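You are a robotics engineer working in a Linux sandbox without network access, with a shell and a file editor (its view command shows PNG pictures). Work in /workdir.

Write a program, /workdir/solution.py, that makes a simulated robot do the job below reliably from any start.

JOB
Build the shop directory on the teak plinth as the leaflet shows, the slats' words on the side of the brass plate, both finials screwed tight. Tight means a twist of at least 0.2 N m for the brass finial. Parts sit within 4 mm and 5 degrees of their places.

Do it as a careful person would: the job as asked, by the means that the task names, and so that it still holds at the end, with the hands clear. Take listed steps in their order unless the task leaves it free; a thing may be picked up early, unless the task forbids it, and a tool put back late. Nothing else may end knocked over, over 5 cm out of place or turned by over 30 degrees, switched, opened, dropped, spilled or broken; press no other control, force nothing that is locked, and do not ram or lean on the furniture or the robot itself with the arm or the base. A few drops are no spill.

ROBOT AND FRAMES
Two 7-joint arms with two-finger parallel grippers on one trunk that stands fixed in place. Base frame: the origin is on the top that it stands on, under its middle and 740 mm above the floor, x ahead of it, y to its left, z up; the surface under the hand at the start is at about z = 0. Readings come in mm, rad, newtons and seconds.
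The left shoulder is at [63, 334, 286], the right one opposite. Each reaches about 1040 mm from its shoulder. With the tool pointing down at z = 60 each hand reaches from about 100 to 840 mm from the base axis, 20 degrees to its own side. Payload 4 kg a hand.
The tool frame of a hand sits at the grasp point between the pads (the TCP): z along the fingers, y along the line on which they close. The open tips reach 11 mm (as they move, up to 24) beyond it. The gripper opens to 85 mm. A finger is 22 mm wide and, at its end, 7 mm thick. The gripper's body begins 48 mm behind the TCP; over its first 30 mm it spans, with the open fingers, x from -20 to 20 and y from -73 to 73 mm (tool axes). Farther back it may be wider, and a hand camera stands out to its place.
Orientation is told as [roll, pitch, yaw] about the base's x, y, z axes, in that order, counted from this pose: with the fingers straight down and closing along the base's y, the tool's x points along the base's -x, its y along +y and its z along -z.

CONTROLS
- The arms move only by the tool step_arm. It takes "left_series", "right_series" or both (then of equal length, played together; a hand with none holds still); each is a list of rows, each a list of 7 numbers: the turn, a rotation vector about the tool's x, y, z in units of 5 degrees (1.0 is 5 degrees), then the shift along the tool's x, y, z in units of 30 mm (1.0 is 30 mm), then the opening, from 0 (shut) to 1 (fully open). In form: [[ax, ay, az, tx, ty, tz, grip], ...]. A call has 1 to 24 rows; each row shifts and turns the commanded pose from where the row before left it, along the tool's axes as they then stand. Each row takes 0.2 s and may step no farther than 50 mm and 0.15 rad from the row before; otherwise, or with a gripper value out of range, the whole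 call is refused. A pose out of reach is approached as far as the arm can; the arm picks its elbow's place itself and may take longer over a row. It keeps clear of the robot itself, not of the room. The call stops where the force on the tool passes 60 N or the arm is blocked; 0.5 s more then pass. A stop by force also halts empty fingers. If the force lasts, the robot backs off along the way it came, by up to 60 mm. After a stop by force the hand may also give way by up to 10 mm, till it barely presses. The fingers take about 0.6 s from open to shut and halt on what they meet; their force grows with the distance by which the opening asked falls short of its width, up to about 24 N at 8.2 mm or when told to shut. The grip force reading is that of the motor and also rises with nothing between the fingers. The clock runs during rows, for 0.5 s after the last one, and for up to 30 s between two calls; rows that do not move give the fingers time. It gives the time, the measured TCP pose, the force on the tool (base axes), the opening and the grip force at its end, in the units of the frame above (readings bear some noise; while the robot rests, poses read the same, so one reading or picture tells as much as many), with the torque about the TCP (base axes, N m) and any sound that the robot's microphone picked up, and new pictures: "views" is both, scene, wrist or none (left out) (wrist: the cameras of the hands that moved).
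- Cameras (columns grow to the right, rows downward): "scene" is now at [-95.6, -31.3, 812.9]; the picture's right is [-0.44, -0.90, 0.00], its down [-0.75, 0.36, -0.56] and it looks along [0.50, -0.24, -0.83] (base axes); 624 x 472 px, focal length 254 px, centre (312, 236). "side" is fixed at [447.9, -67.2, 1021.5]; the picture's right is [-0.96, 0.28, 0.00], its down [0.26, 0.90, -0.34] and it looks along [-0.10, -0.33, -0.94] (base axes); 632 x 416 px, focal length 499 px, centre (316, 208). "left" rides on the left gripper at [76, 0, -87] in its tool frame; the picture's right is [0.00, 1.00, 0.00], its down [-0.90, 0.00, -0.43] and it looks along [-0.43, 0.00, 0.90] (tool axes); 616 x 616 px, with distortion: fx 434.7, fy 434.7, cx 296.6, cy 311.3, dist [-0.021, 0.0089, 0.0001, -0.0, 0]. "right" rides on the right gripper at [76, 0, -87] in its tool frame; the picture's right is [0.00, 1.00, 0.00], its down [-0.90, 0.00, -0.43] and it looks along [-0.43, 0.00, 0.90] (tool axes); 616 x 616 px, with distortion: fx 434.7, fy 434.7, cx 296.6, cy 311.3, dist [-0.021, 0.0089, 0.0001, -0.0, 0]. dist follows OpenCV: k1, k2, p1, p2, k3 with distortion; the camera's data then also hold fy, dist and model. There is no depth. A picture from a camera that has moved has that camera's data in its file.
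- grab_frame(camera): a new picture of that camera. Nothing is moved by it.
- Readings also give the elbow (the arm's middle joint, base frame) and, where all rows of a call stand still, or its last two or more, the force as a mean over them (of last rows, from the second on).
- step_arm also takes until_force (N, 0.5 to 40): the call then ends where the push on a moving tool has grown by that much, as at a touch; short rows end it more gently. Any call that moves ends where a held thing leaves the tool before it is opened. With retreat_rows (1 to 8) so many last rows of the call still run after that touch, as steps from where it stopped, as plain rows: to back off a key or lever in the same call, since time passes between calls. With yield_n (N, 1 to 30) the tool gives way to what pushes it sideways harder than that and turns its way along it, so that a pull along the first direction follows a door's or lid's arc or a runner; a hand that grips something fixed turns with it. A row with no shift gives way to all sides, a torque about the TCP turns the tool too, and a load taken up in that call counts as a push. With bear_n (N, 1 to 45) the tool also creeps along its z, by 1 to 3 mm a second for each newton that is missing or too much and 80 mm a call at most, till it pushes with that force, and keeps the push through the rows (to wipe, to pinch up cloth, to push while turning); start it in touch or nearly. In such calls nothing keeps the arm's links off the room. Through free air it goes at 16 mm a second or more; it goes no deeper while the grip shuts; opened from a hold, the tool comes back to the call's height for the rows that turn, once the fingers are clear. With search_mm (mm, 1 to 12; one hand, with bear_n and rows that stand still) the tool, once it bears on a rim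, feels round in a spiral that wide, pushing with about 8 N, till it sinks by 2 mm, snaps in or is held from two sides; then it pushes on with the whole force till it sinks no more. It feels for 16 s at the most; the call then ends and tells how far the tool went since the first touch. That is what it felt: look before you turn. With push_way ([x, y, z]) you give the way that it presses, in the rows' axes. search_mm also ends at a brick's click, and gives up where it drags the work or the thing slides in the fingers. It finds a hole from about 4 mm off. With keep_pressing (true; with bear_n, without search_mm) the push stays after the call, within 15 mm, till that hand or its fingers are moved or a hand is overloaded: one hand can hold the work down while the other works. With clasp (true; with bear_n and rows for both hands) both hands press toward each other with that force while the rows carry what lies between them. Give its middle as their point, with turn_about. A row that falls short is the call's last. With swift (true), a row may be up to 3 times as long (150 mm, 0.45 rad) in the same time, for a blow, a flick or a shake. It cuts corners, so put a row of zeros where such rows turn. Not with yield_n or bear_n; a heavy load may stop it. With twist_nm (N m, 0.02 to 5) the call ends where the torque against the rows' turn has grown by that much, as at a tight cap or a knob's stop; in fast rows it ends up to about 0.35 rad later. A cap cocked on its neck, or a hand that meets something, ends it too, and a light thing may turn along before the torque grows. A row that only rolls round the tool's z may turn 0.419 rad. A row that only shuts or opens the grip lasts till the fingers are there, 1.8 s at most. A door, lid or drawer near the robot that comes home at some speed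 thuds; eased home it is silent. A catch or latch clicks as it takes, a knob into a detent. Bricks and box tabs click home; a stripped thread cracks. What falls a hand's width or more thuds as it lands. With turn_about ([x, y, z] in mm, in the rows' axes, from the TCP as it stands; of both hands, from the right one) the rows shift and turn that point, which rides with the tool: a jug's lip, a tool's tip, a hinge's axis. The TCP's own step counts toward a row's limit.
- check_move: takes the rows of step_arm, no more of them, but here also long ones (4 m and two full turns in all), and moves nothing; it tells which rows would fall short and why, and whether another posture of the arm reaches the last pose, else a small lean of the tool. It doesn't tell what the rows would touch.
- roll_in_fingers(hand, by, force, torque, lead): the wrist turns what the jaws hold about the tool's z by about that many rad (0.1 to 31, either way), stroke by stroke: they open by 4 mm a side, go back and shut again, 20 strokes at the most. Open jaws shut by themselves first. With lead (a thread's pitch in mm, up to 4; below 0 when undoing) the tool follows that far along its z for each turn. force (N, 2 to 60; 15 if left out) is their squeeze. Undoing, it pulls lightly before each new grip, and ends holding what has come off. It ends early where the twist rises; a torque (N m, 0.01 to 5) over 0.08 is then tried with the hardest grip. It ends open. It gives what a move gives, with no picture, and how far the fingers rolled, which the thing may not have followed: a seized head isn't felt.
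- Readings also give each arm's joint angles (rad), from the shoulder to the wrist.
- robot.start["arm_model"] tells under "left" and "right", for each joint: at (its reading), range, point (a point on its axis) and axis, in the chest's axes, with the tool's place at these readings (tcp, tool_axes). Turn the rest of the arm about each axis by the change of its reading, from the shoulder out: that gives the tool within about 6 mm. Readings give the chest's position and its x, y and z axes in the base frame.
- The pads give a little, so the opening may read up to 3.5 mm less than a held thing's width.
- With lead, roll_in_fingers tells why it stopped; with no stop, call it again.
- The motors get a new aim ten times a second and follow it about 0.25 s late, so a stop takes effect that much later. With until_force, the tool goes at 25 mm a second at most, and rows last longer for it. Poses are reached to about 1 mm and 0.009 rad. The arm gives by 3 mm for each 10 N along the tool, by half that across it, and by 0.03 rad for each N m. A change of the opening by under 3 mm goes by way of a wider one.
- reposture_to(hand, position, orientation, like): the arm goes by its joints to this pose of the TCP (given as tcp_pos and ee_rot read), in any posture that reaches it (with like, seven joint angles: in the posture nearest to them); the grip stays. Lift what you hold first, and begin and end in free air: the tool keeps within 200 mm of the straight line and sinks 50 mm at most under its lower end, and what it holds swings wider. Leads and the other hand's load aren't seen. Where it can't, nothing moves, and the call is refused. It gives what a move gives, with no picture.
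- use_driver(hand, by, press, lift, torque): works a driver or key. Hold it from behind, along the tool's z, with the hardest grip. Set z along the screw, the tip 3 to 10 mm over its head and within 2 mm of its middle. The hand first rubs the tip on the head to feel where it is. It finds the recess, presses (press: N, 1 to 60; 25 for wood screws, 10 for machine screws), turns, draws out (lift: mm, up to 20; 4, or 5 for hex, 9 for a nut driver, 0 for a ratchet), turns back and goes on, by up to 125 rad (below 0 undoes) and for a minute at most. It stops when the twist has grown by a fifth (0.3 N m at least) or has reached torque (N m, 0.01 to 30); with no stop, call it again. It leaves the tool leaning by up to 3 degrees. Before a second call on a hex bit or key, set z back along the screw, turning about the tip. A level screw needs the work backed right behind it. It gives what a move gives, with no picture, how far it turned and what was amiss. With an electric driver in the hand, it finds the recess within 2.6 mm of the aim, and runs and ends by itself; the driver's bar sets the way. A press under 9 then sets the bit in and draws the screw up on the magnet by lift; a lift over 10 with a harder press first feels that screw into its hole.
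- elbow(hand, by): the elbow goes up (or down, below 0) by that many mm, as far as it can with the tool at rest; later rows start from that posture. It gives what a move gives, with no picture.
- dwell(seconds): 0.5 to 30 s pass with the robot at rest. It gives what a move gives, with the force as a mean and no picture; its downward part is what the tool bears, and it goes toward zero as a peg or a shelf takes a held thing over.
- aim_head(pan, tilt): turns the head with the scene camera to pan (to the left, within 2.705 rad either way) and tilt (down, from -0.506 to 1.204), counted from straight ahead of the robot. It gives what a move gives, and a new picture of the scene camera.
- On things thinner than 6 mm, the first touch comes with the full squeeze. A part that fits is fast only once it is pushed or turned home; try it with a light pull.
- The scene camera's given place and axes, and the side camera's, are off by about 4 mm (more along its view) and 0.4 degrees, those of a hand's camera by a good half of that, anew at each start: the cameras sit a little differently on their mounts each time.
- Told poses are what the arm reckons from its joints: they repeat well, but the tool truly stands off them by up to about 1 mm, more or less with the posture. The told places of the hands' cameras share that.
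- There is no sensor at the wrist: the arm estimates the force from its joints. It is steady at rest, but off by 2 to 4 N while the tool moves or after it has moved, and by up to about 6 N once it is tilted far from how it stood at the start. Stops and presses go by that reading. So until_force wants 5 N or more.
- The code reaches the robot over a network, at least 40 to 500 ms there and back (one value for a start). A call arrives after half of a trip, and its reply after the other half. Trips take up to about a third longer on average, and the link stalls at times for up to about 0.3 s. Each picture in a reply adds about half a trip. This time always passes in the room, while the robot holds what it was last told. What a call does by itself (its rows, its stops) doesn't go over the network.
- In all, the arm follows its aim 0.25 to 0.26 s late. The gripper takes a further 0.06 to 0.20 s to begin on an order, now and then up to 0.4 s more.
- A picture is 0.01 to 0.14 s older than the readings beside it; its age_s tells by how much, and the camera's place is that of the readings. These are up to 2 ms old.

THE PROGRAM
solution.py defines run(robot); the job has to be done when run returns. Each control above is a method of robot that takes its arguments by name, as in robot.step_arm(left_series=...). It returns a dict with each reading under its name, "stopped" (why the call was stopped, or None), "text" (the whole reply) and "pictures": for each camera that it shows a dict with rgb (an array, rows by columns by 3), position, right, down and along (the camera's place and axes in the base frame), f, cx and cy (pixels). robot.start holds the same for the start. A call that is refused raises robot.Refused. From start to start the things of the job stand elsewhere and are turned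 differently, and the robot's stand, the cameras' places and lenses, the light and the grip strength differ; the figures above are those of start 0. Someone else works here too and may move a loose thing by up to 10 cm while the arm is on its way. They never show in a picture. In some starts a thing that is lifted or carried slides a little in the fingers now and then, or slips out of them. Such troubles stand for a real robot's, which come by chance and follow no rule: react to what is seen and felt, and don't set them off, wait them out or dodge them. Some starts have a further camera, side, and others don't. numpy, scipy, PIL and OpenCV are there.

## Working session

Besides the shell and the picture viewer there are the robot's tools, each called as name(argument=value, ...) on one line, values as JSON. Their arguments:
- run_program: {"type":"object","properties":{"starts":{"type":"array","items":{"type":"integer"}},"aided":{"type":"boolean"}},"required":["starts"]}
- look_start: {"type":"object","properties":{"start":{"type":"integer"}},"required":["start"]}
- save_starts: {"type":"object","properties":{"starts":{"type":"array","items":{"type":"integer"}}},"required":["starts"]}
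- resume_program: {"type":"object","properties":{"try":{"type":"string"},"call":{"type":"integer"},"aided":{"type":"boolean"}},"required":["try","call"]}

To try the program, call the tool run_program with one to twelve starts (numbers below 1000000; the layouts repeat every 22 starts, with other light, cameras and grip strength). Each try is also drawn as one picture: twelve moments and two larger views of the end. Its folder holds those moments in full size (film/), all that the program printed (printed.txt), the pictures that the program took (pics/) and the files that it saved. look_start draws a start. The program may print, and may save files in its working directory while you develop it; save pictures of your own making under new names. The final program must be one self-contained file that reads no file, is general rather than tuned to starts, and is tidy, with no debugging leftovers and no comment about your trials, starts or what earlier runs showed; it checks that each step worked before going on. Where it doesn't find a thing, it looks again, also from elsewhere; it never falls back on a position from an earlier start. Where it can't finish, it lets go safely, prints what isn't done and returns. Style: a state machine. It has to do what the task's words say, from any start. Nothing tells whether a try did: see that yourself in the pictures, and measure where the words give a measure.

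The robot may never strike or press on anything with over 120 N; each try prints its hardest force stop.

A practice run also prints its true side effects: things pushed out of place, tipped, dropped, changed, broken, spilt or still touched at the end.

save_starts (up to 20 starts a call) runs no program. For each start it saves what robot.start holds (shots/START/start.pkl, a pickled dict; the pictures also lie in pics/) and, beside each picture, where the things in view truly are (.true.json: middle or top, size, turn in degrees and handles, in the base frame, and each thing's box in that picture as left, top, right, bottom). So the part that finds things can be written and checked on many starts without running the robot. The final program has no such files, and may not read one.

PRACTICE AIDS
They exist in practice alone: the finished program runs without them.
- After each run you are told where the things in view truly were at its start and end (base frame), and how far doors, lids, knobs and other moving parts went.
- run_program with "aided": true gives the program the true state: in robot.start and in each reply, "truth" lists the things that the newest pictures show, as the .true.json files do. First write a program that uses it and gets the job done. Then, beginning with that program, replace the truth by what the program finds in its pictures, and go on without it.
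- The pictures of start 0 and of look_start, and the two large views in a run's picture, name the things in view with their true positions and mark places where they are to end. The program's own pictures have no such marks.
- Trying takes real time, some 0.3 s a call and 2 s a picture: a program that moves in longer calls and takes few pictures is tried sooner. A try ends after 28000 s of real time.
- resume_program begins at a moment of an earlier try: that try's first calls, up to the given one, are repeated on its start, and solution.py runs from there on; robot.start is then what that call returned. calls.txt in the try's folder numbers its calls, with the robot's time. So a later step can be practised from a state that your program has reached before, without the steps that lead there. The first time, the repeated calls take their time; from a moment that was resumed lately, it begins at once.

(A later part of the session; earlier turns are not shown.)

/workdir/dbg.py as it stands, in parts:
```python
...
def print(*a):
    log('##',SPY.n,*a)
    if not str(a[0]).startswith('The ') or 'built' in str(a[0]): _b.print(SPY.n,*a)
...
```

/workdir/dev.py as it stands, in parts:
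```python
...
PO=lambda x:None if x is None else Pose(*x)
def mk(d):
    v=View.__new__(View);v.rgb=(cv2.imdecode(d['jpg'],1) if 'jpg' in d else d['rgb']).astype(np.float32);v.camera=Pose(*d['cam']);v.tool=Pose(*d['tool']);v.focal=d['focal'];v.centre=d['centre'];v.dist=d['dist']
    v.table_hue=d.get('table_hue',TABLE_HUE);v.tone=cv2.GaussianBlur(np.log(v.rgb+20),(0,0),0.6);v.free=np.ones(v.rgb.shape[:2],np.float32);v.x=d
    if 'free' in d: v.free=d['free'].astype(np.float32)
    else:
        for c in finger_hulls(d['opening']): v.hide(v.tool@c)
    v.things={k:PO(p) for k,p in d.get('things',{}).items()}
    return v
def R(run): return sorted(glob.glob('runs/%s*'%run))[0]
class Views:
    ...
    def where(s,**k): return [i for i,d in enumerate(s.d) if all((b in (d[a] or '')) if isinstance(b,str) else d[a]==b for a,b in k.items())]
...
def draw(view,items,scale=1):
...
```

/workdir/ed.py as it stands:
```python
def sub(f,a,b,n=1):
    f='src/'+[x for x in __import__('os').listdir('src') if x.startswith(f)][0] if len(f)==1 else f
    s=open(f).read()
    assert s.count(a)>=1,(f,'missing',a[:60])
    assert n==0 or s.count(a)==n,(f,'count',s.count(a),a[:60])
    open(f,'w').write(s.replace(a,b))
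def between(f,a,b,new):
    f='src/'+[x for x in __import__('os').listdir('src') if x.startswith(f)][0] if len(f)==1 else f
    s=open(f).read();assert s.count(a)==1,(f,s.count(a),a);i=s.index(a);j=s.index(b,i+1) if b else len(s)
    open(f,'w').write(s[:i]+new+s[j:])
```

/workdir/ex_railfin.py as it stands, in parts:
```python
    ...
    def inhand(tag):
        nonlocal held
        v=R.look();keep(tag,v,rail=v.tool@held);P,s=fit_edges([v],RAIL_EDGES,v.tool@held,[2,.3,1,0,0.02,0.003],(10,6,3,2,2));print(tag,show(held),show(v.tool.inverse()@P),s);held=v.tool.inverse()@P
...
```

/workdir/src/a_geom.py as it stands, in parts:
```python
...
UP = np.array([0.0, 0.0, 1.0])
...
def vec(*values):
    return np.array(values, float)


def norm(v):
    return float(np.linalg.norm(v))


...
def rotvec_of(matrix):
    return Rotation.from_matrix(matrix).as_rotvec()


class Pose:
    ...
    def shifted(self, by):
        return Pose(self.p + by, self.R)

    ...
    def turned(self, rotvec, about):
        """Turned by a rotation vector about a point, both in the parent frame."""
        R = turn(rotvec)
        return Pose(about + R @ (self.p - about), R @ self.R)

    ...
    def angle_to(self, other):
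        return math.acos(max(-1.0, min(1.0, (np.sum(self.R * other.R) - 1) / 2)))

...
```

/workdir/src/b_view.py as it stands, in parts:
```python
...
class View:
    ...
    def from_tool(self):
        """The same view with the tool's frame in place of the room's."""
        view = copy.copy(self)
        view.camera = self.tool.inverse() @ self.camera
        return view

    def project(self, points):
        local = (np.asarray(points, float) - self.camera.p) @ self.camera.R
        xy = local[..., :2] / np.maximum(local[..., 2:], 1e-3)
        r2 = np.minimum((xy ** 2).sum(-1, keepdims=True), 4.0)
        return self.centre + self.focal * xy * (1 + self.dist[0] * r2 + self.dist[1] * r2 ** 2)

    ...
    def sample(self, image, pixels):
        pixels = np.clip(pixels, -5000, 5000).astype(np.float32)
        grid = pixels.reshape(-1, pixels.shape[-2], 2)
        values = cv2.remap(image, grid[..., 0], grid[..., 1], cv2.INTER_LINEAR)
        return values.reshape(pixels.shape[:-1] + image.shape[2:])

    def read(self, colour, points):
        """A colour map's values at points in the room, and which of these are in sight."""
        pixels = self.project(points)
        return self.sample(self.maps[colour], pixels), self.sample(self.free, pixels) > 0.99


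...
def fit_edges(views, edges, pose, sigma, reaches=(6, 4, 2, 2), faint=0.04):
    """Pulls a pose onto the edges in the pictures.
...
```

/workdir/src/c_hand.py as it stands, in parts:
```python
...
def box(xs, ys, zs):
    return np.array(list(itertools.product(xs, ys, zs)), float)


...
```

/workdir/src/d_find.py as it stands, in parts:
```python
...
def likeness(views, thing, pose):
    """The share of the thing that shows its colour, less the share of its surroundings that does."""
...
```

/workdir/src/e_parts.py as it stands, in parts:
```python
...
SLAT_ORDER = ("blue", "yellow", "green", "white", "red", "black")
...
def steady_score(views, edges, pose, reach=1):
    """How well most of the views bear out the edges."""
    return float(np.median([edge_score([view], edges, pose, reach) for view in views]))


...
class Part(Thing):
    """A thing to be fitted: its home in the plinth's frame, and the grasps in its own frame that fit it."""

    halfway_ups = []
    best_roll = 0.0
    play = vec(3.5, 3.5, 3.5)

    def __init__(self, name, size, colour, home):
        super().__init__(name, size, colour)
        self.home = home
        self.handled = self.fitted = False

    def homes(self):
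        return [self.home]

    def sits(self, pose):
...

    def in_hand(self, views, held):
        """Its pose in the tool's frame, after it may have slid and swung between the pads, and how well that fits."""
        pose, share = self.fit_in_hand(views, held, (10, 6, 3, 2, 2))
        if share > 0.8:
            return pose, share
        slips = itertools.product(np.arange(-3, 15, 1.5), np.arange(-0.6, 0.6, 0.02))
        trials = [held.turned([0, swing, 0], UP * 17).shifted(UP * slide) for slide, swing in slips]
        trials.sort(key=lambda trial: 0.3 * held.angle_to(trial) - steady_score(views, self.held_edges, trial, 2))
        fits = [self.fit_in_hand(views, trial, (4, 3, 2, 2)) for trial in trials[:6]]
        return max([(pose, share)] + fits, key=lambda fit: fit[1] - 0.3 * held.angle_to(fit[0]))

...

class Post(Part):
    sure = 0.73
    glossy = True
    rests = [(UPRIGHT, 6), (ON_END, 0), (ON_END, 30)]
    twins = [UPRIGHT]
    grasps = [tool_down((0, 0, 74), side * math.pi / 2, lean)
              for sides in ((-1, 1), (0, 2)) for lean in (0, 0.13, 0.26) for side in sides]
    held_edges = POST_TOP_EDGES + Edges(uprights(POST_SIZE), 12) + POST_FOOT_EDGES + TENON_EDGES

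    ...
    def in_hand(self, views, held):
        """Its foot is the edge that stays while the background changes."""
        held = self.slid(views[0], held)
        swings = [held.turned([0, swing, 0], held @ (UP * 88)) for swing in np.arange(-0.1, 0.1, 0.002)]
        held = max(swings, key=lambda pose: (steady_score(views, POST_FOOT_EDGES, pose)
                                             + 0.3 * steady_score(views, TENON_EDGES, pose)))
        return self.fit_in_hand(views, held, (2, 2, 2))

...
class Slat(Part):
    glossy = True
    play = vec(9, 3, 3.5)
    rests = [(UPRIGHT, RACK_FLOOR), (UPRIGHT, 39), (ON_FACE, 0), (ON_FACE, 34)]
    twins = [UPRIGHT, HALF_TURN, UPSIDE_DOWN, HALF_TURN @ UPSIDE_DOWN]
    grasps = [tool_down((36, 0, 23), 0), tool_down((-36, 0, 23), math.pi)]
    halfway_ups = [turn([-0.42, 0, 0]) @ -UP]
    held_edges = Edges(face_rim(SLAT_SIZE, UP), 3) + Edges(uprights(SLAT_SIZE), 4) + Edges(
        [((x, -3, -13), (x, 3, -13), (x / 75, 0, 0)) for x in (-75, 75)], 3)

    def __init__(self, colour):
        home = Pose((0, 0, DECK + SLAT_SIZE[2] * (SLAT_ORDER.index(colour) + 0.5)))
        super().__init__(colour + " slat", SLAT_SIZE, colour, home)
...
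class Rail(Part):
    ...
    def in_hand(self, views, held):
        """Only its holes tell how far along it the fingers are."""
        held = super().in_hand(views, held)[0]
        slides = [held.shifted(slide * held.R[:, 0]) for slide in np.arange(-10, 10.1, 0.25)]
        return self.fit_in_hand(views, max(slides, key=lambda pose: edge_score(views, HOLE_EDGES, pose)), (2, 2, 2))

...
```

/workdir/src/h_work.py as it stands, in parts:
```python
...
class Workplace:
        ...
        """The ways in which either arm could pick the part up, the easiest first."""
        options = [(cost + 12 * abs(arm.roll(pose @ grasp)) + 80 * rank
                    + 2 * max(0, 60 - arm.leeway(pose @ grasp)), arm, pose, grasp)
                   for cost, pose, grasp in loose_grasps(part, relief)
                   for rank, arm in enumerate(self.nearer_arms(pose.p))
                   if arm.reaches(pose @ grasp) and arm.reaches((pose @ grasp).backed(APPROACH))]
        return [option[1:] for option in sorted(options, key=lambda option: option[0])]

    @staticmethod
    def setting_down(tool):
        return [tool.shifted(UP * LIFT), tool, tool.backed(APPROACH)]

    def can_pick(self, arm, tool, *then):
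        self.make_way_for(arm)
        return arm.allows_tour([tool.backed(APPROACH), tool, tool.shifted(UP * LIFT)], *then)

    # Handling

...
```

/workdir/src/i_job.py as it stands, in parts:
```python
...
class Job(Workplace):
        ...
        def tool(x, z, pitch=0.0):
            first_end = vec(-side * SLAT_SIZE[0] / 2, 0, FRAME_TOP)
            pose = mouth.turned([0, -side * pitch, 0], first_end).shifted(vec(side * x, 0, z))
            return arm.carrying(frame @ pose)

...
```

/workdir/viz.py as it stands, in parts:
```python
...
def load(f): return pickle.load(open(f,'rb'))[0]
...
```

```bash
cd /workdir && cat > t56.py <<'E'
from dev import *
C=[d for d in pickle.load(open('tmp/inhand.pkl','rb')) if 'slat' in d['load'] and not d['run'].startswith('017')]
def ev(f,verbose=False):
    E=[];t0=time.time()
    for d in C:
        if 'v' not in d: d['v']=mk(d)
        v=d['v'];held=PO(d['held']);s=Slat(d['load'].split()[0]);h,sh=f(s,[v.from_tool()],held);P=v.tool@h;N=v.tool@held
        t=min([t for t in d['truth'] if t['name']=='name slat'],key=lambda t:norm(N.p-t['centre']))
        e=v.tool.R.T@(P.p-t['centre'])+vec(.73,0,.12);sw=math.degrees(rotvec_of(h.R@held.R.T)[1]);es=sw-(t.get('tilt') or 0)
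        n=v.tool.R.T@(N.p-t['centre'])+vec(.73,0,.12)
        E.append((e[0],e[2],es,sh))
        if verbose and (abs(e[0])>2 or abs(e[2])>4.5 or abs(es)>3 or sh<.8): print('  ',d['run'],d['i'],d['load'],'ex %.1f ez %.1f swing %.1f true %s share %.2f'%(e[0],e[2],sw,t.get('tilt'),sh),'| true move x %.1f z %.1f'%(-n[0],-n[2]),'lik %.2f'%likeness([v],s,P))
    E=np.array(E);c=np.clip(E[:,:3],-8,8);print('mean',c.mean(0),'rms',np.sqrt((c**2).mean(0)),'bad',(abs(E[:,:3])>[2,4.5,3]).sum(0),len(E),'t %.2f'%((time.time()-t0)/len(E)),flush=True)
    return E
if __name__=='__main__':
    print('nominal');ev(lambda s,v,h:(h,1))
    print('old');E=ev(lambda s,v,h:s.in_hand(v,h),True);print(np.percentile(E[:,3],[1,5,10,25,50,75]))
E
python t56.py
```

```text
nominal
mean [-0.   -0.39 -0.59] rms [1.18 1.46 1.53] bad [ 4  2 16] 191 t 0.02
old
   021_start1 95 red slat ex 3.8 ez -2.6 swing 2.3 true 0 share 0.91 | true move x -1.1 z -0.7 lik 0.45
   021_start28 47 yellow slat ex 1.5 ez -5.4 swing 2.2 true 3 share 0.93 | true move x 0.3 z 2.7 lik 0.92
   022_start43 51 white slat ex 1.5 ez -5.3 swing 3.0 true 4 share 1.00 | true move x 0.2 z 3.1 lik 0.75
   025_start14 72 white slat ex 1.0 ez -4.5 swing 3.7 true 5 share 0.95 | true move x -0.1 z 4.4 lik 0.76
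   025_start26 50 white slat ex -0.9 ez -11.1 swing -8.2 true 0 share 0.82 | true move x 6.0 z 0.3 lik 0.59
   025_start39 44 green slat ex 4.9 ez -14.2 swing -14.9 true 0 share 0.81 | true move x -6.3 z -1.0 lik 0.96
   025_start42 70 black slat ex -46.5 ez -54.6 swing -4.0 true 84 share 0.47 | true move x 47.3 z 54.8 lik 0.53
   025_start54 58 red slat ex 1.4 ez -6.8 swing 1.6 true 3 share 0.91 | true move x 0.2 z 2.6 lik 0.27
   025_start54 64 red slat ex 4.6 ez -4.3 swing 3.4 true 0 share 0.86 | true move x -0.7 z -0.5 lik 0.33
   025_start54 70 red slat ex 3.6 ez -3.4 swing 2.4 true 0 share 0.86 | true move x -0.5 z -0.5 lik 0.34
mean [ 0.2  -1.26 -0.51] rms [1.12 2.27 1.27] bad [5 7 4] 191 t 0.02
[0.82 0.86 0.91 0.93 0.97 1.  ]
```

```bash
cd /workdir && cat > t57.py <<'E'
from t56 import *
def mkf(th,wa,wx,sz=2.0):
    def fit(s,views,held,reaches):
        across=np.abs(held.R[1])>0.9
        sigma=np.r_[np.where(across,0.3,np.where(np.abs(held.R[2])>0.7,sz,2.0)),np.where(across,0.03,0.004)]
        return fit_edges(views,s.held_edges,held,sigma,reaches)
    def f(s,views,held):
        pose,share=fit(s,views,held,(10,6,3,2,2))
        if share>th: return pose,share
        def sc(t): return 0.3*min(0.3,held.angle_to(t))-steady_score(views,s.held_edges,t,2)
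        sw=[held.turned([0,a,0],UP*17).shifted(UP*z) for z,a in itertools.product(np.arange(-1.5,15,1.5),np.arange(-0.06,1.7,0.02))]
        sl=[held.turned([0,a,0],UP*17).shifted(vec(x,0,0)) for x,a in itertools.product(np.arange(-9,9.1,1.5),np.arange(0,0.1,0.02))]
        trials=sorted(sw,key=sc)[:5]+sorted(sl,key=sc)[:3]
        fits=[fit(s,views,t,(4,3,2,2)) for t in trials]
        return max([(pose,share)]+fits,key=lambda f:f[1]-wa*min(0.3,held.angle_to(f[0]))-wx*max(0,-(f[0].p-held.p)[2]))
    return f
for a in ((.8,.3,0),(.87,.3,.01),(.87,.3,.01,1.0),(.87,.3,.01,.6)):
    print(a);ev(mkf(*a),True)
E
python t57.py
```

```text
(0.8, 0.3, 0)
   021_start1 95 red slat ex 3.8 ez -2.6 swing 2.3 true 0 share 0.91 | true move x -1.1 z -0.7 lik 0.45
   021_start28 47 yellow slat ex 1.5 ez -5.4 swing 2.2 true 3 share 0.93 | true move x 0.3 z 2.7 lik 0.92
   022_start43 51 white slat ex 1.5 ez -5.3 swing 3.0 true 4 share 1.00 | true move x 0.2 z 3.1 lik 0.75
   025_start14 72 white slat ex 1.0 ez -4.5 swing 3.7 true 5 share 0.95 | true move x -0.1 z 4.4 lik 0.76
   025_start35 62 red slat ex 7.3 ez 0.8 swing 0.2 true 0 share 0.87 | true move x 0.1 z -0.0 lik 0.51
   025_start42 70 black slat ex -47.8 ez -48.3 swing 0.8 true 84 share 0.46 | true move x 47.3 z 54.8 lik 0.54
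   025_start54 58 red slat ex 1.4 ez -6.8 swing 1.6 true 3 share 0.91 | true move x 0.2 z 2.6 lik 0.27
   025_start54 64 red slat ex 4.6 ez -4.3 swing 3.4 true 0 share 0.86 | true move x -0.7 z -0.5 lik 0.33
   025_start54 70 red slat ex 3.6 ez -3.4 swing 2.4 true 0 share 0.86 | true move x -0.5 z -0.5 lik 0.34
mean [ 0.22 -1.17 -0.42] rms [1.18 2.11 0.98] bad [5 5 2] 191 t 0.04
(0.87, 0.3, 0.01)
   021_start1 86 white slat ex 2.0 ez -4.4 swing 0.9 true 0 share 0.88 | true move x -0.5 z -0.4 lik 0.76
   021_start1 95 red slat ex 3.8 ez -2.6 swing 2.3 true 0 share 0.91 | true move x -1.1 z -0.7 lik 0.45
   021_start28 47 yellow slat ex 1.5 ez -5.4 swing 2.2 true 3 share 0.93 | true move x 0.3 z 2.7 lik 0.92
   022_start43 51 white slat ex 1.5 ez -5.3 swing 3.0 true 4 share 1.00 | true move x 0.2 z 3.1 lik 0.75
   025_start14 72 white slat ex 1.0 ez -4.5 swing 3.7 true 5 share 0.95 | true move x -0.1 z 4.4 lik 0.76
   025_start35 62 red slat ex 7.3 ez 0.8 swing 0.2 true 0 share 0.87 | true move x 0.1 z -0.0 lik 0.51
   025_start42 70 black slat ex -47.8 ez -48.3 swing 0.8 true 84 share 0.46 | true move x 47.3 z 54.8 lik 0.54
   025_start54 58 red slat ex 1.4 ez -6.8 swing 1.6 true 3 share 0.91 | true move x 0.2 z 2.6 lik 0.27
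   025_start54 70 red slat ex 2.1 ez -7.0 swing -1.5 true 0 share 1.00 | true move x -0.5 z -0.5 lik 0.34
mean [ 0.19 -1.16 -0.46] rms [1.12 2.14 0.93] bad [5 6 1] 191 t 0.04
(0.87, 0.3, 0.01, 1.0)
   021_start1 95 red slat ex 3.8 ez -0.5 swing 3.3 true 0 share 0.91 | true move x -1.1 z -0.7 lik 0.45
   022_start0 51 white slat ex 20.5 ez 40.5 swing 53.8 true 0 share 1.00 | true move x -0.3 z -0.3 lik 0.71
   022_start28 38 yellow slat ex 2.1 ez -0.5 swing 2.5 true 0 share 0.90 | true move x -0.2 z -0.3 lik 0.82
   025_start14 72 white slat ex 1.0 ez -4.5 swing 3.7 true 5 share 0.92 | true move x -0.1 z 4.4 lik 0.76
   025_start42 70 black slat ex -47.1 ez -52.5 swing -3.8 true 84 share 0.47 | true move x 47.3 z 54.8 lik 0.53
   025_start54 64 red slat ex 4.5 ez -0.9 swing 4.8 true 0 share 0.89 | true move x -0.7 z -0.5 lik 0.33
mean [ 0.13 -0.6  -0.14] rms [1.12 1.53 1.32] bad [5 3 4] 191 t 0.05
(0.87, 0.3, 0.01, 0.6)
   021_start1 95 red slat ex 3.8 ez 0.2 swing 3.6 true 0 share 0.92 | true move x -1.1 z -0.7 lik 0.45
   021_start30 177 white slat ex 0.8 ez -0.2 swing 3.4 true 0 share 0.94 | true move x -0.1 z -0.4 lik 0.75
   022_start1 57 white slat ex 1.0 ez -0.9 swing 3.3 true 0 share 0.89 | true move x -0.7 z -0.2 lik 0.79
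   022_start28 38 yellow slat ex 2.1 ez 0.0 swing 2.7 true 0 share 0.91 | true move x -0.2 z -0.3 lik 0.82
   022_start30 104 white slat ex 0.6 ez -0.7 swing 3.2 true 0 share 0.91 | true move x 0.4 z 0.1 lik 0.78
   025_start30 50 white slat ex 1.2 ez -0.4 swing 3.2 true 0 share 0.91 | true move x -0.3 z -0.1 lik 0.76
   025_start42 70 black slat ex -47.6 ez -49.6 swing -0.5 true 84 share 0.46 | true move x 47.3 z 54.8 lik 0.54
   025_start54 49 white slat ex 0.8 ez -0.5 swing 3.0 true 0 share 0.88 | true move x 0.1 z 0.1 lik 0.87
   025_start54 70 red slat ex 3.1 ez 0.0 swing 3.5 true 0 share 0.89 | true move x -0.5 z -0.5 lik 0.34
mean [ 0.07 -0.48 -0.1 ] rms [0.92 1.31 1.27] bad [4 1 8] 191 t 0.06
```

```bash
cd /workdir && cat > t57.py <<'E'
from t56 import *
def mkf(th,wa,wx,sz=2.0,ss=0.03,wy=0):
    def fit(s,views,held,reaches):
        across=np.abs(held.R[1])>0.9
        sigma=np.r_[np.where(across,0.3,np.where(np.abs(held.R[2])>0.7,sz,2.0)),np.where(across,ss,0.004)]
        return fit_edges(views,s.held_edges,held,sigma,reaches)
    def f(s,views,held):
        pose,share=fit(s,views,held,(10,6,3,2,2))
        if share>th: return pose,share
        def sc(t): return 0.3*held.angle_to(t)-steady_score(views,s.held_edges,t,2)
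        sw=[held.turned([0,a,0],UP*17).shifted(UP*z) for z,a in itertools.product(np.arange(-1.5,15,1.5),np.arange(-0.06,0.6,0.02))]
        sl=[held.turned([0,a,0],UP*17).shifted(vec(x,0,0)) for x,a in itertools.product(np.arange(-9,9.1,1.5),np.arange(0,0.1,0.02))]
        trials=sorted(sw+sl,key=sc)[:8]
        fits=[fit(s,views,t,(4,3,2,2)) for t in trials]
        return max([(pose,share)]+fits,key=lambda f:f[1]-wa*held.angle_to(f[0])-wy*norm(f[0].p-held.p))
    return f
for a in ((.8,.3,0),(.8,.3,0,1.0),(.8,.3,0,1.0,.02),(.8,.3,0,.6,.015),(.85,.3,0,1.0,.02,.01),(.8,.3,0,1.0,.02,.01),(.8,.3,0,1.0,.01,.01)):
    print(a);E=ev(mkf(*a),True);E=E[E[:,3]>.65];far=E[:,1]+np.radians(E[:,2])*75;near=E[:,1]-np.radians(E[:,2])*75
    print('far',np.percentile(far,[0,2,50,98,100]),'near',np.percentile(near,[0,2,50,98,100]),'x',np.percentile(E[:,0],[0,2,50,98,100]))
E
python t57.py
```

```text
(0.8, 0.3, 0)
   021_start1 95 red slat ex 3.8 ez -2.6 swing 2.3 true 0 share 0.91 | true move x -1.1 z -0.7 lik 0.45
   021_start28 47 yellow slat ex 1.5 ez -5.4 swing 2.2 true 3 share 0.93 | true move x 0.3 z 2.7 lik 0.92
   022_start43 51 white slat ex 1.5 ez -5.3 swing 3.0 true 4 share 1.00 | true move x 0.2 z 3.1 lik 0.75
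   025_start14 72 white slat ex 1.0 ez -4.5 swing 3.7 true 5 share 0.95 | true move x -0.1 z 4.4 lik 0.76
   025_start42 70 black slat ex -54.2 ez -56.0 swing 0.7 true 84 share 0.73 | true move x 47.3 z 54.8 lik 0.49
   025_start54 58 red slat ex 1.4 ez -6.8 swing 1.6 true 3 share 0.91 | true move x 0.2 z 2.6 lik 0.27
   025_start54 64 red slat ex 4.6 ez -4.3 swing 3.4 true 0 share 0.86 | true move x -0.7 z -0.5 lik 0.33
   025_start54 70 red slat ex 3.6 ez -3.4 swing 2.4 true 0 share 0.86 | true move x -0.5 z -0.5 lik 0.34
mean [ 0.19 -1.16 -0.41] rms [1.07 2.11 1.  ] bad [4 5 2] 191 t 0.03
far [-165.02   -6.31   -1.52    1.98    6.06] near [-8.68 -5.64 -0.2   2.58 53.04] x [-54.19  -1.33   0.11   1.85   4.59]
(0.8, 0.3, 0, 1.0)
   021_start1 86 white slat ex 1.5 ez -0.9 swing 3.3 true 0 share 0.80 | true move x -0.5 z -0.4 lik 0.76
   021_start1 95 red slat ex 3.8 ez -0.5 swing 3.3 true 0 share 0.91 | true move x -1.1 z -0.7 lik 0.45
   022_start28 38 yellow slat ex 2.1 ez -0.5 swing 2.5 true 0 share 0.90 | true move x -0.2 z -0.3 lik 0.82
   022_start30 77 yellow slat ex 0.1 ez -3.4 swing 0.9 true 4 share 0.86 | true move x -0.0 z 3.4 lik 0.91
   025_start14 72 white slat ex 1.0 ez -4.5 swing 3.7 true 5 share 0.92 | true move x -0.1 z 4.4 lik 0.76
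   025_start42 70 black slat ex -55.3 ez -55.2 swing 1.6 true 84 share 0.73 | true move x 47.3 z 54.8 lik 0.48
   025_start54 64 red slat ex 4.5 ez -0.9 swing 4.8 true 0 share 0.89 | true move x -0.7 z -0.5 lik 0.33
   025_start54 70 red slat ex 3.3 ez -0.8 swing 3.3 true 0 share 0.86 | true move x -0.5 z -0.5 lik 0.34
mean [ 0.1 -0.7 -0.2] rms [0.98 1.4  1.23] bad [5 2 6] 191 t 0.02
far [-163.12   -5.73   -0.72    2.93    5.44] near [-7.24 -5.08  0.06  1.89 52.73] x [-55.34  -1.15  -0.01   1.65   4.51]
(0.8, 0.3, 0, 1.0, 0.02)
   021_start1 86 white slat ex 10.7 ez 1.6 swing 4.5 true 0 share 0.79 | true move x -0.5 z -0.4 lik 0.50
   021_start1 95 red slat ex 3.2 ez -0.8 swing 2.4 true 0 share 0.91 | true move x -1.1 z -0.7 lik 0.45
   022_start30 77 yellow slat ex 0.1 ez -3.6 swing 0.6 true 4 share 0.86 | true move x -0.0 z 3.4 lik 0.90
   025_start14 72 white slat ex 0.9 ez -4.7 swing 3.4 true 5 share 0.97 | true move x -0.1 z 4.4 lik 0.76
   025_start42 70 black slat ex -55.5 ez -55.4 swing 1.2 true 84 share 0.75 | true move x 47.3 z 54.8 lik 0.48
   025_start54 70 red slat ex 2.6 ez -1.0 swing 2.4 true 0 share 0.86 | true move x -0.5 z -0.5 lik 0.34
mean [ 0.09 -0.71 -0.33] rms [1.06 1.47 1.1 ] bad [4 2 3] 191 t 0.02
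far [-163.75   -6.89   -0.69    1.42    7.43] near [-4.33 -3.94  0.06  1.88 52.92] x [-55.47  -1.15  -0.01   1.5   10.74]
(0.8, 0.3, 0, 0.6, 0.015)
   021_start1 86 white slat ex 10.5 ez 2.1 swing 4.4 true 0 share 0.79 | true move x -0.5 z -0.4 lik 0.50
   021_start1 95 red slat ex 2.3 ez 0.1 swing 1.6 true 0 share 0.94 | true move x -1.1 z -0.7 lik 0.45
   021_start43 100 black slat ex -0.6 ez -3.2 swing 1.2 true 5 share 0.87 | true move x -0.2 z 2.9 lik 0.51
   021_start9 88 blue slat ex -0.5 ez -2.9 swing 0.0 true 4 share 0.94 | true move x 0.4 z 3.1 lik 0.96
   022_start30 77 yellow slat ex 0.0 ez -3.5 swing 0.4 true 4 share 0.86 | true move x -0.0 z 3.4 lik 0.90
   022_start5 51 white slat ex -0.5 ez -3.9 swing 0.9 true 4 share 0.89 | true move x 1.5 z 3.4 lik 0.59
   022_start9 45 green slat ex -0.9 ez -4.2 swing 0.8 true 6 share 0.84 | true move x 1.7 z 4.0 lik 0.97
   025_start14 72 white slat ex 0.6 ez -4.8 swing 1.2 true 5 share 0.94 | true move x -0.1 z 4.4 lik 0.77
   025_start42 70 black slat ex -56.1 ez -55.0 swing 0.8 true 84 share 0.79 | true move x 47.3 z 54.8 lik 0.48
mean [ 0.01 -0.52 -0.44] rms [1.   1.4  1.24] bad [3 2 8] 191 t 0.02
far [-164.     -8.21   -0.4     1.38    7.9 ] near [-3.62 -2.35  0.21  1.99 53.94] x [-56.06  -1.15  -0.03   1.08  10.52]
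(0.85, 0.3, 0, 1.0, 0.02, 0.01)
   021_start1 86 white slat ex 1.2 ez -1.1 swing 1.9 true 0 share 0.77 | true move x -0.5 z -0.4 lik 0.77
   021_start1 95 red slat ex 3.2 ez -0.8 swing 2.4 true 0 share 0.91 | true move x -1.1 z -0.7 lik 0.45
   022_start30 77 yellow slat ex 0.1 ez -3.6 swing 0.6 true 4 share 0.86 | true move x -0.0 z 3.4 lik 0.90
   025_start14 72 white slat ex 0.9 ez -4.7 swing 3.4 true 5 share 0.97 | true move x -0.1 z 4.4 lik 0.76
   025_start42 70 black slat ex -55.5 ez -55.4 swing 1.2 true 84 share 0.75 | true move x 47.3 z 54.8 lik 0.48
   025_start54 70 red slat ex 2.6 ez -1.0 swing 2.4 true 0 share 0.86 | true move x -0.5 z -0.5 lik 0.34
mean [ 0.06 -0.71 -0.33] rms [0.89 1.45 1.04] bad [3 2 2] 191 t 0.03
far [-163.75   -6.08   -0.68    1.13    2.28] near [-4.33 -3.87  0.06  1.88 52.92] x [-55.47  -1.15  -0.01   1.38   3.21]
(0.8, 0.3, 0, 1.0, 0.02, 0.01)
   021_start1 86 white slat ex 1.2 ez -1.1 swing 1.9 true 0 share 0.77 | true move x -0.5 z -0.4 lik 0.77
   021_start1 95 red slat ex 3.2 ez -0.8 swing 2.4 true 0 share 0.91 | true move x -1.1 z -0.7 lik 0.45
   022_start30 77 yellow slat ex 0.1 ez -3.6 swing 0.6 true 4 share 0.86 | true move x -0.0 z 3.4 lik 0.90
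   025_start14 72 white slat ex 0.9 ez -4.7 swing 3.4 true 5 share 0.97 | true move x -0.1 z 4.4 lik 0.76
   025_start42 70 black slat ex -55.5 ez -55.4 swing 1.2 true 84 share 0.75 | true move x 47.3 z 54.8 lik 0.48
   025_start54 70 red slat ex 2.6 ez -1.0 swing 2.4 true 0 share 0.86 | true move x -0.5 z -0.5 lik 0.34
mean [ 0.06 -0.72 -0.34] rms [0.89 1.47 1.06] bad [3 2 2] 191 t 0.02
far [-163.75   -6.89   -0.69    1.13    2.28] near [-4.33 -3.87  0.06  1.88 52.92] x [-55.47  -1.15  -0.01   1.38   3.21]
(0.8, 0.3, 0, 1.0, 0.01, 0.01)
   021_start1 86 white slat ex 0.8 ez -0.7 swing 0.3 true 0 share 0.69 | true move x -0.5 z -0.4 lik 0.77
   021_start1 95 red slat ex 2.0 ez -0.9 swing 0.7 true 0 share 0.91 | true move x -1.1 z -0.7 lik 0.45
   021_start38 45 green slat ex -1.4 ez -3.6 swing 0.5 true 4 share 0.92 | true move x 1.4 z 3.3 lik 0.99
   021_start38 69 black slat ex -0.9 ez -3.9 swing 0.5 true 4 share 0.89 | true move x 0.0 z 3.4 lik 0.72
   021_start43 100 black slat ex -0.9 ez -3.9 swing 0.6 true 5 share 0.84 | true move x -0.2 z 2.9 lik 0.51
   021_start9 88 blue slat ex -0.5 ez -2.7 swing 0.1 true 4 share 0.94 | true move x 0.4 z 3.1 lik 0.96
   022_start2 69 black slat ex -1.2 ez -3.6 swing 0.5 true 4 share 0.94 | true move x 0.1 z 3.2 lik 0.81
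   022_start21 48 white slat ex 0.7 ez -4.2 swing 0.5 true 4 share 0.94 | true move x 0.6 z 3.1 lik 0.75
   022_start30 77 yellow slat ex 0.0 ez -3.6 swing 0.2 true 4 share 0.86 | true move x -0.0 z 3.4 lik 0.90
   022_start43 51 white slat ex 0.7 ez -4.4 swing 0.4 true 4 share 0.94 | true move x 0.2 z 3.1 lik 0.77
   022_start5 51 white slat ex -0.4 ez -4.5 swing 0.4 true 4 share 0.89 | true move x 1.5 z 3.4 lik 0.59
   022_start9 45 green slat ex -0.8 ez -4.5 swing 0.4 true 6 share 0.81 | true move x 1.7 z 4.0 lik 0.97
   022_start9 54 white slat ex -0.4 ez -3.8 swing 0.5 true 4 share 0.94 | true move x 1.0 z 2.6 lik 0.75
   025_start14 72 white slat ex 0.7 ez -5.7 swing 0.5 true 5 share 0.94 | true move x -0.1 z 4.4 lik 0.77
   025_start34 41 yellow slat ex -0.0 ez -4.1 swing 0.2 true 4 share 0.92 | true move x 0.7 z 3.3 lik 0.97
   025_start34 71 red slat ex 0.3 ez -3.5 swing 0.2 true 4 share 0.92 | true move x -0.2 z 3.0 lik 0.56
   025_start42 70 black slat ex -56.2 ez -55.4 swing 0.4 true 84 share 0.77 | true move x 47.3 z 54.8 lik 0.47
   025_start54 29 blue slat ex -0.8 ez -3.8 swing 0.4 true 4 share 0.91 | true move x 1.0 z 3.4 lik 0.98
mean [-0.01 -0.75 -0.62] rms [0.85 1.64 1.39] bad [ 2  3 16] 191 t 0.02
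far [-164.89   -9.25   -0.58    0.74    1.11] near [-2.97 -2.2   0.26  2.5  54.02] x [-56.16  -1.26   0.02   1.23   2.02]
```

```bash
cd /workdir && cat > t58.py <<'E'
from t56 import *
rows=[]
for d in C:
    v=mk(d);held=PO(d['held']);s=Slat(d['load'].split()[0]);vt=v.from_tool()
    sgn=np.sign(held.R[0,0])  # slat x along tool x
    out=[]
    for xs in (np.arange(-70,-40,2),np.arange(-40,-10,2),np.arange(56,72,2)):
        pts=held@box(sgn*xs,[-1,0,1],[13]);val,sh=vt.read(s.colour,pts);out+=[(val*sh).sum()/max(1,sh.sum()),sh.mean()]
    rows.append((d['run'],d['i'],s.colour,*out))
for c in SLAT_ORDER:
    r=sorted([x for x in rows if x[2]==c],key=lambda x:x[3])
    for x in r[:3]: print(x[:3],np.array(x[3:]))
for x in rows:
    if x[0]=='025_start42' and x[1]==70: print(x)
d=[d for d in C if d['run']=='025_start42' and d['i']==70][0];d2=[d for d in C if 'black' in d['load']][3]
ims=[]
for e in (d,d2):
    v=mk(e);ims.append(draw(v.from_tool(),[(Slat.held_edges,PO(e['held']))]))
cv2.imwrite('tmp/sw.png',np.hstack(ims))
E
python t58.py
```

```text
('018_start5', 39, 'blue') [0.  0.  1.  0.4 1.  1. ]
('019_start13', 28, 'blue') [0.   0.   1.   0.27 1.   1.  ]
('019_start9', 88, 'blue') [0.   0.   1.   0.27 1.   1.  ]
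('019_start13', 38, 'yellow') [0.   0.   1.   0.27 1.   1.  ]
('021_start1', 68, 'yellow') [0.  0.  1.  0.2 1.  1. ]
('021_start28', 47, 'yellow') [0.   0.   1.   0.07 1.   1.  ]
('019_start13', 45, 'green') [0.   0.   1.   0.27 1.   1.  ]
('021_start1', 77, 'green') [0.  0.  1.  0.2 1.  1. ]
('021_start28', 58, 'green') [0.   0.   1.   0.07 1.   1.  ]
('019_start13', 52, 'white') [0.   0.   1.   0.27 1.   1.  ]
('019_start13', 58, 'white') [0.   0.   1.   0.27 1.   1.  ]
('021_start1', 86, 'white') [0.  0.  1.  0.2 1.  1. ]
('019_start13', 68, 'red') [0.   0.   1.   0.27 0.24 1.  ]
('021_start1', 95, 'red') [0.   0.   0.77 0.2  0.01 1.  ]
('021_start30', 186, 'red') [0.   0.   1.   0.27 0.22 1.  ]
('019_start13', 75, 'black') [0.   0.   1.   0.27 1.   1.  ]
('021_start1', 104, 'black') [0.  0.  1.  0.2 1.  1. ]
('021_start30', 193, 'black') [0.   0.   1.   0.27 1.   1.  ]
('025_start42', 70, 'black', np.float32(0.0), np.float64(0.0), np.float64(1.0), np.float64(0.13333333333333333), np.float64(0.9986882209777832), np.float64(1.0))
```

View /workdir/tmp/sw.png

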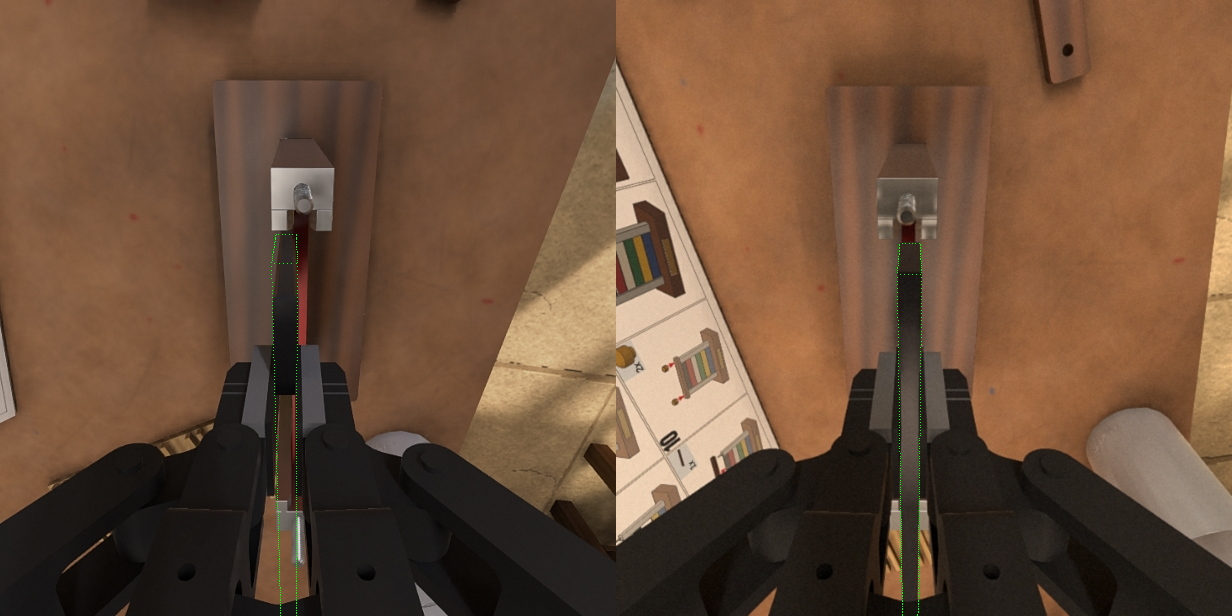

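```bash
cd /workdir && cat > t58.py <<'E'
from t56 import *
rows=[]
for d in C:
    v=mk(d);held=PO(d['held']);s=Slat(d['load'].split()[0]);vt=v.from_tool()
    sgn=np.sign(held.R[0,0])
    pts=held@box(sgn*np.arange(-16,16,2),[0],[13]);val,sh=vt.read(s.colour,pts);px=vt.project(pts)
    rows.append((d['run'],d['i'],s.colour,val.mean(),vt.read('bare',pts)[0].mean(),px[:,1].min(),px[:,1].max()))
for c in SLAT_ORDER:
    r=sorted([x for x in rows if x[2]==c],key=lambda x:x[3])
    for x in r[:4]: print(x[:3],np.array(x[3:]))
print(sorted([round(float(x[4]),2) for x in rows])[-8:])
E
python t58.py
```

```text
('022_start11', 30, 'blue') [  0.23   0.   465.37 532.64]
('018_start5', 39, 'blue') [  0.82   0.   469.83 538.39]
('022_start5', 30, 'blue') [  0.86   0.   470.54 539.09]
('025_start34', 32, 'blue') [  0.99   0.   473.26 540.93]
('021_start32', 42, 'yellow') [  0.     0.   461.16 527.96]
('025_start54', 37, 'yellow') [  0.     0.   457.31 524.13]
('019_start13', 38, 'yellow') [  1.     0.   464.54 532.74]
('021_start1', 68, 'yellow') [  1.     0.   460.74 527.78]
('022_start11', 46, 'green') [  0.04   0.   464.67 532.12]
('025_start54', 43, 'green') [  0.12   0.   457.88 524.43]
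('021_start32', 49, 'green') [  0.48   0.   461.16 527.96]
('021_start28', 58, 'green') [  0.69   0.   456.73 524.12]
('025_start26', 55, 'white') [  0.94   0.   468.59 536.06]
('021_start38', 52, 'white') [  0.97   0.   464.01 532.6 ]
('025_start25', 56, 'white') [  0.98   0.   468.58 536.05]
('025_start29', 56, 'white') [  0.98   0.   468.5  537.06]
('021_start32', 65, 'red') [  0.     0.   461.16 527.96]
('022_start11', 61, 'red') [  0.     0.   466.   533.28]
('022_start28', 59, 'red') [  0.     0.   456.28 523.5 ]
('025_start54', 64, 'red') [  0.     0.   455.75 522.42]
('022_start11', 67, 'black') [  0.19   0.   464.3  531.76]
('025_start42', 70, 'black') [  0.41   0.   459.03 528.13]
('019_start13', 75, 'black') [  1.     0.   464.54 532.74]
('021_start1', 104, 'black') [  1.     0.   460.74 527.78]
[0.0, 0.0, 0.0, 0.0, 0.0, 0.0, 0.0, 0.0]
```

```bash
cd /workdir && cat > t58.py <<'E'
from t56 import *
rows=[]
for d in C:
    v=mk(d);held=PO(d['held']);s=Slat(d['load'].split()[0]);vt=v.from_tool()
    sgn=np.sign(held.R[0,0])
    pts=held@box(sgn*np.arange(-40,60,1.0),[0],[13]);px=vt.project(pts);t=vt.sample(vt.tone,px)
    rows.append((np.linalg.norm(t[2:]-t[:-2],axis=1).max(),d['run'],d['i'],s.colour,px[:,1].min(),px[:,1].max()))
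for x in sorted(rows)[-8:]: print(x)
E
python t58.py
```

```text
(np.float32(0.78967744), '025_start39', 29, 'blue', np.float64(324.34935356974654), np.float64(572.3365587605438))
(np.float32(0.79781747), '025_start14', 72, 'white', np.float64(329.9147943233629), np.float64(583.5808260115579))
(np.float32(0.8219526), '025_start26', 55, 'white', np.float64(336.72552079710545), np.float64(581.5771966502682))
(np.float32(0.8419222), '022_start9', 36, 'yellow', np.float64(337.1780763966286), np.float64(579.1814851178005))
(np.float32(0.899623), '025_start39', 38, 'yellow', np.float64(327.3498394110117), np.float64(575.4953209484607))
(np.float32(1.0100342), '022_start9', 54, 'white', np.float64(336.8102644341866), np.float64(579.1679952441073))
(np.float32(1.0621004), '025_start39', 61, 'white', np.float64(326.12763925089814), np.float64(573.9664236849359))
(np.float32(1.394982), '025_start42', 70, 'black', np.float64(323.74519721682094), np.float64(574.6864586931699))
```

```bash
cd /workdir && cp -r src old/src_ctx10 && python - <<'E'
from ed import *
# ---- parts: in-hand fits
sub('e','''    halfway_ups = []
    best_roll = 0.0
    play = vec(3.5, 3.5, 3.5)
''','''    halfway_ups = []
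    best_roll = 0.0
    play = vec(3.5, 3.5, 3.5)
    give = (2.0, 0.03)
''')
sub('e','''        self.handled = self.fitted = False

''','''        self.handled = self.fitted = False
        self.misses = []

''')
between('e','''    def in_hand(self, views, held):
        """Its pose in the tool's frame, after''','class Post(Part)','''    def tries(self, tool):
        """How often a hand has failed to take it from about this pose."""
        return sum(norm(miss.p - tool.p) < 8 and min(abs(miss.R[:, 1:] * tool.R[:, 1:]).sum(0)) > 0.98
                   for miss in self.misses)

    def fit_in_hand(self, views, held, reaches):
        """Its pose in the tool's frame, and how well that fits. give tells how readily it sinks and swings."""
        across, (sink, swing) = np.abs(held.R[1]) > 0.9, self.give
        sigma = np.r_[np.where(across, 0.3, np.where(np.abs(held.R[2]) > 0.7, sink, 2.0)), np.where(across, swing, 0.004)]
        return fit_edges(views, self.held_edges, held, sigma, reaches)

    def refit_in_hand(self, views, held, slips, least):
        """The same where it may have slipped far, by one of the slides and swings; such a fit must be above least."""
        pose, share = self.fit_in_hand(views, held, (10, 6, 3, 2, 2))
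        if share > 0.8:
            return pose, share
        trials = [held.turned([0, swing, 0], UP * 17).shifted(slide) for slide, swing in slips]
        trials.sort(key=lambda trial: 0.3 * held.angle_to(trial) - steady_score(views, self.held_edges, trial, 2))
        fits = (self.fit_in_hand(views, trial, (4, 3, 2, 2)) for trial in trials[:8])
        return max([(pose, share), *(fit for fit in fits if fit[1] > least)],
                   key=lambda fit: fit[1] - 0.3 * held.angle_to(fit[0]) - 0.01 * norm(fit[0].p - held.p))


''')
sub('e','min(abs(miss.R[:, 1:] * tool.R[:, 1:]).sum(0)) > 0.98','abs((miss.R * tool.R).sum(0)[1:]).min() > 0.98')
sub('e','''    play = vec(9, 3, 3.5)
''','''    play = vec(9, 3, 3.5)
    give = (1.0, 0.02)
''')
sub('e','''    @staticmethod
    def in_rack(pose):''','''    def in_hand(self, views, held):
        """Where it does not show near its place, it has swung down and hangs by its end."""
        slips = [*itertools.product(box([0], [0], np.arange(-1.5, 15, 1.5)), np.arange(-0.06, 0.6, 0.02)),
                 *itertools.product(box(np.arange(-9, 9.1, 1.5), [0], [0]), np.arange(0, 0.1, 0.02))]
        pose, share = self.refit_in_hand(views, held, slips, 0.8)
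        return (pose, share) if share > 0.55 else (held.turned([0, 1.45, 0], UP * 17).shifted(UP * 20), 1.0)

    @staticmethod
    def in_rack(pose):''')
sub('e','''        held = super().in_hand(views, held)[0]
''','''        slips = itertools.product(box([0], [0], np.arange(-3, 15, 1.5)), np.arange(-0.6, 0.6, 0.02))
        held = self.refit_in_hand(views, held, slips, 0)[0]
''')
E
python t56.py
```

```text
nominal
mean [-0.   -0.39 -0.59] rms [1.18 1.46 1.53] bad [ 4  2 16] 191 t 0.02
old
   021_start1 86 white slat ex 1.2 ez -1.1 swing 1.9 true 0 share 0.77 | true move x -0.5 z -0.4 lik 0.77
   021_start1 95 red slat ex 3.2 ez -0.8 swing 2.4 true 0 share 0.91 | true move x -1.1 z -0.7 lik 0.45
   022_start30 77 yellow slat ex 0.1 ez -3.6 swing 0.6 true 4 share 0.86 | true move x -0.0 z 3.4 lik 0.90
   025_start14 72 white slat ex 0.9 ez -4.7 swing 3.4 true 5 share 0.97 | true move x -0.1 z 4.4 lik 0.76
   025_start42 70 black slat ex -10.0 ez -3.9 swing 83.1 true 84 share 1.00 | true move x 47.3 z 54.8 lik 0.50
   025_start54 70 red slat ex 2.6 ez -1.0 swing 2.4 true 0 share 0.86 | true move x -0.5 z -0.5 lik 0.34
mean [ 0.06 -0.7  -0.3 ] rms [0.89 1.38 0.89] bad [3 1 1] 191 t 0.02
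[0.82 0.86 0.89 0.93 0.95 1.  ]
```

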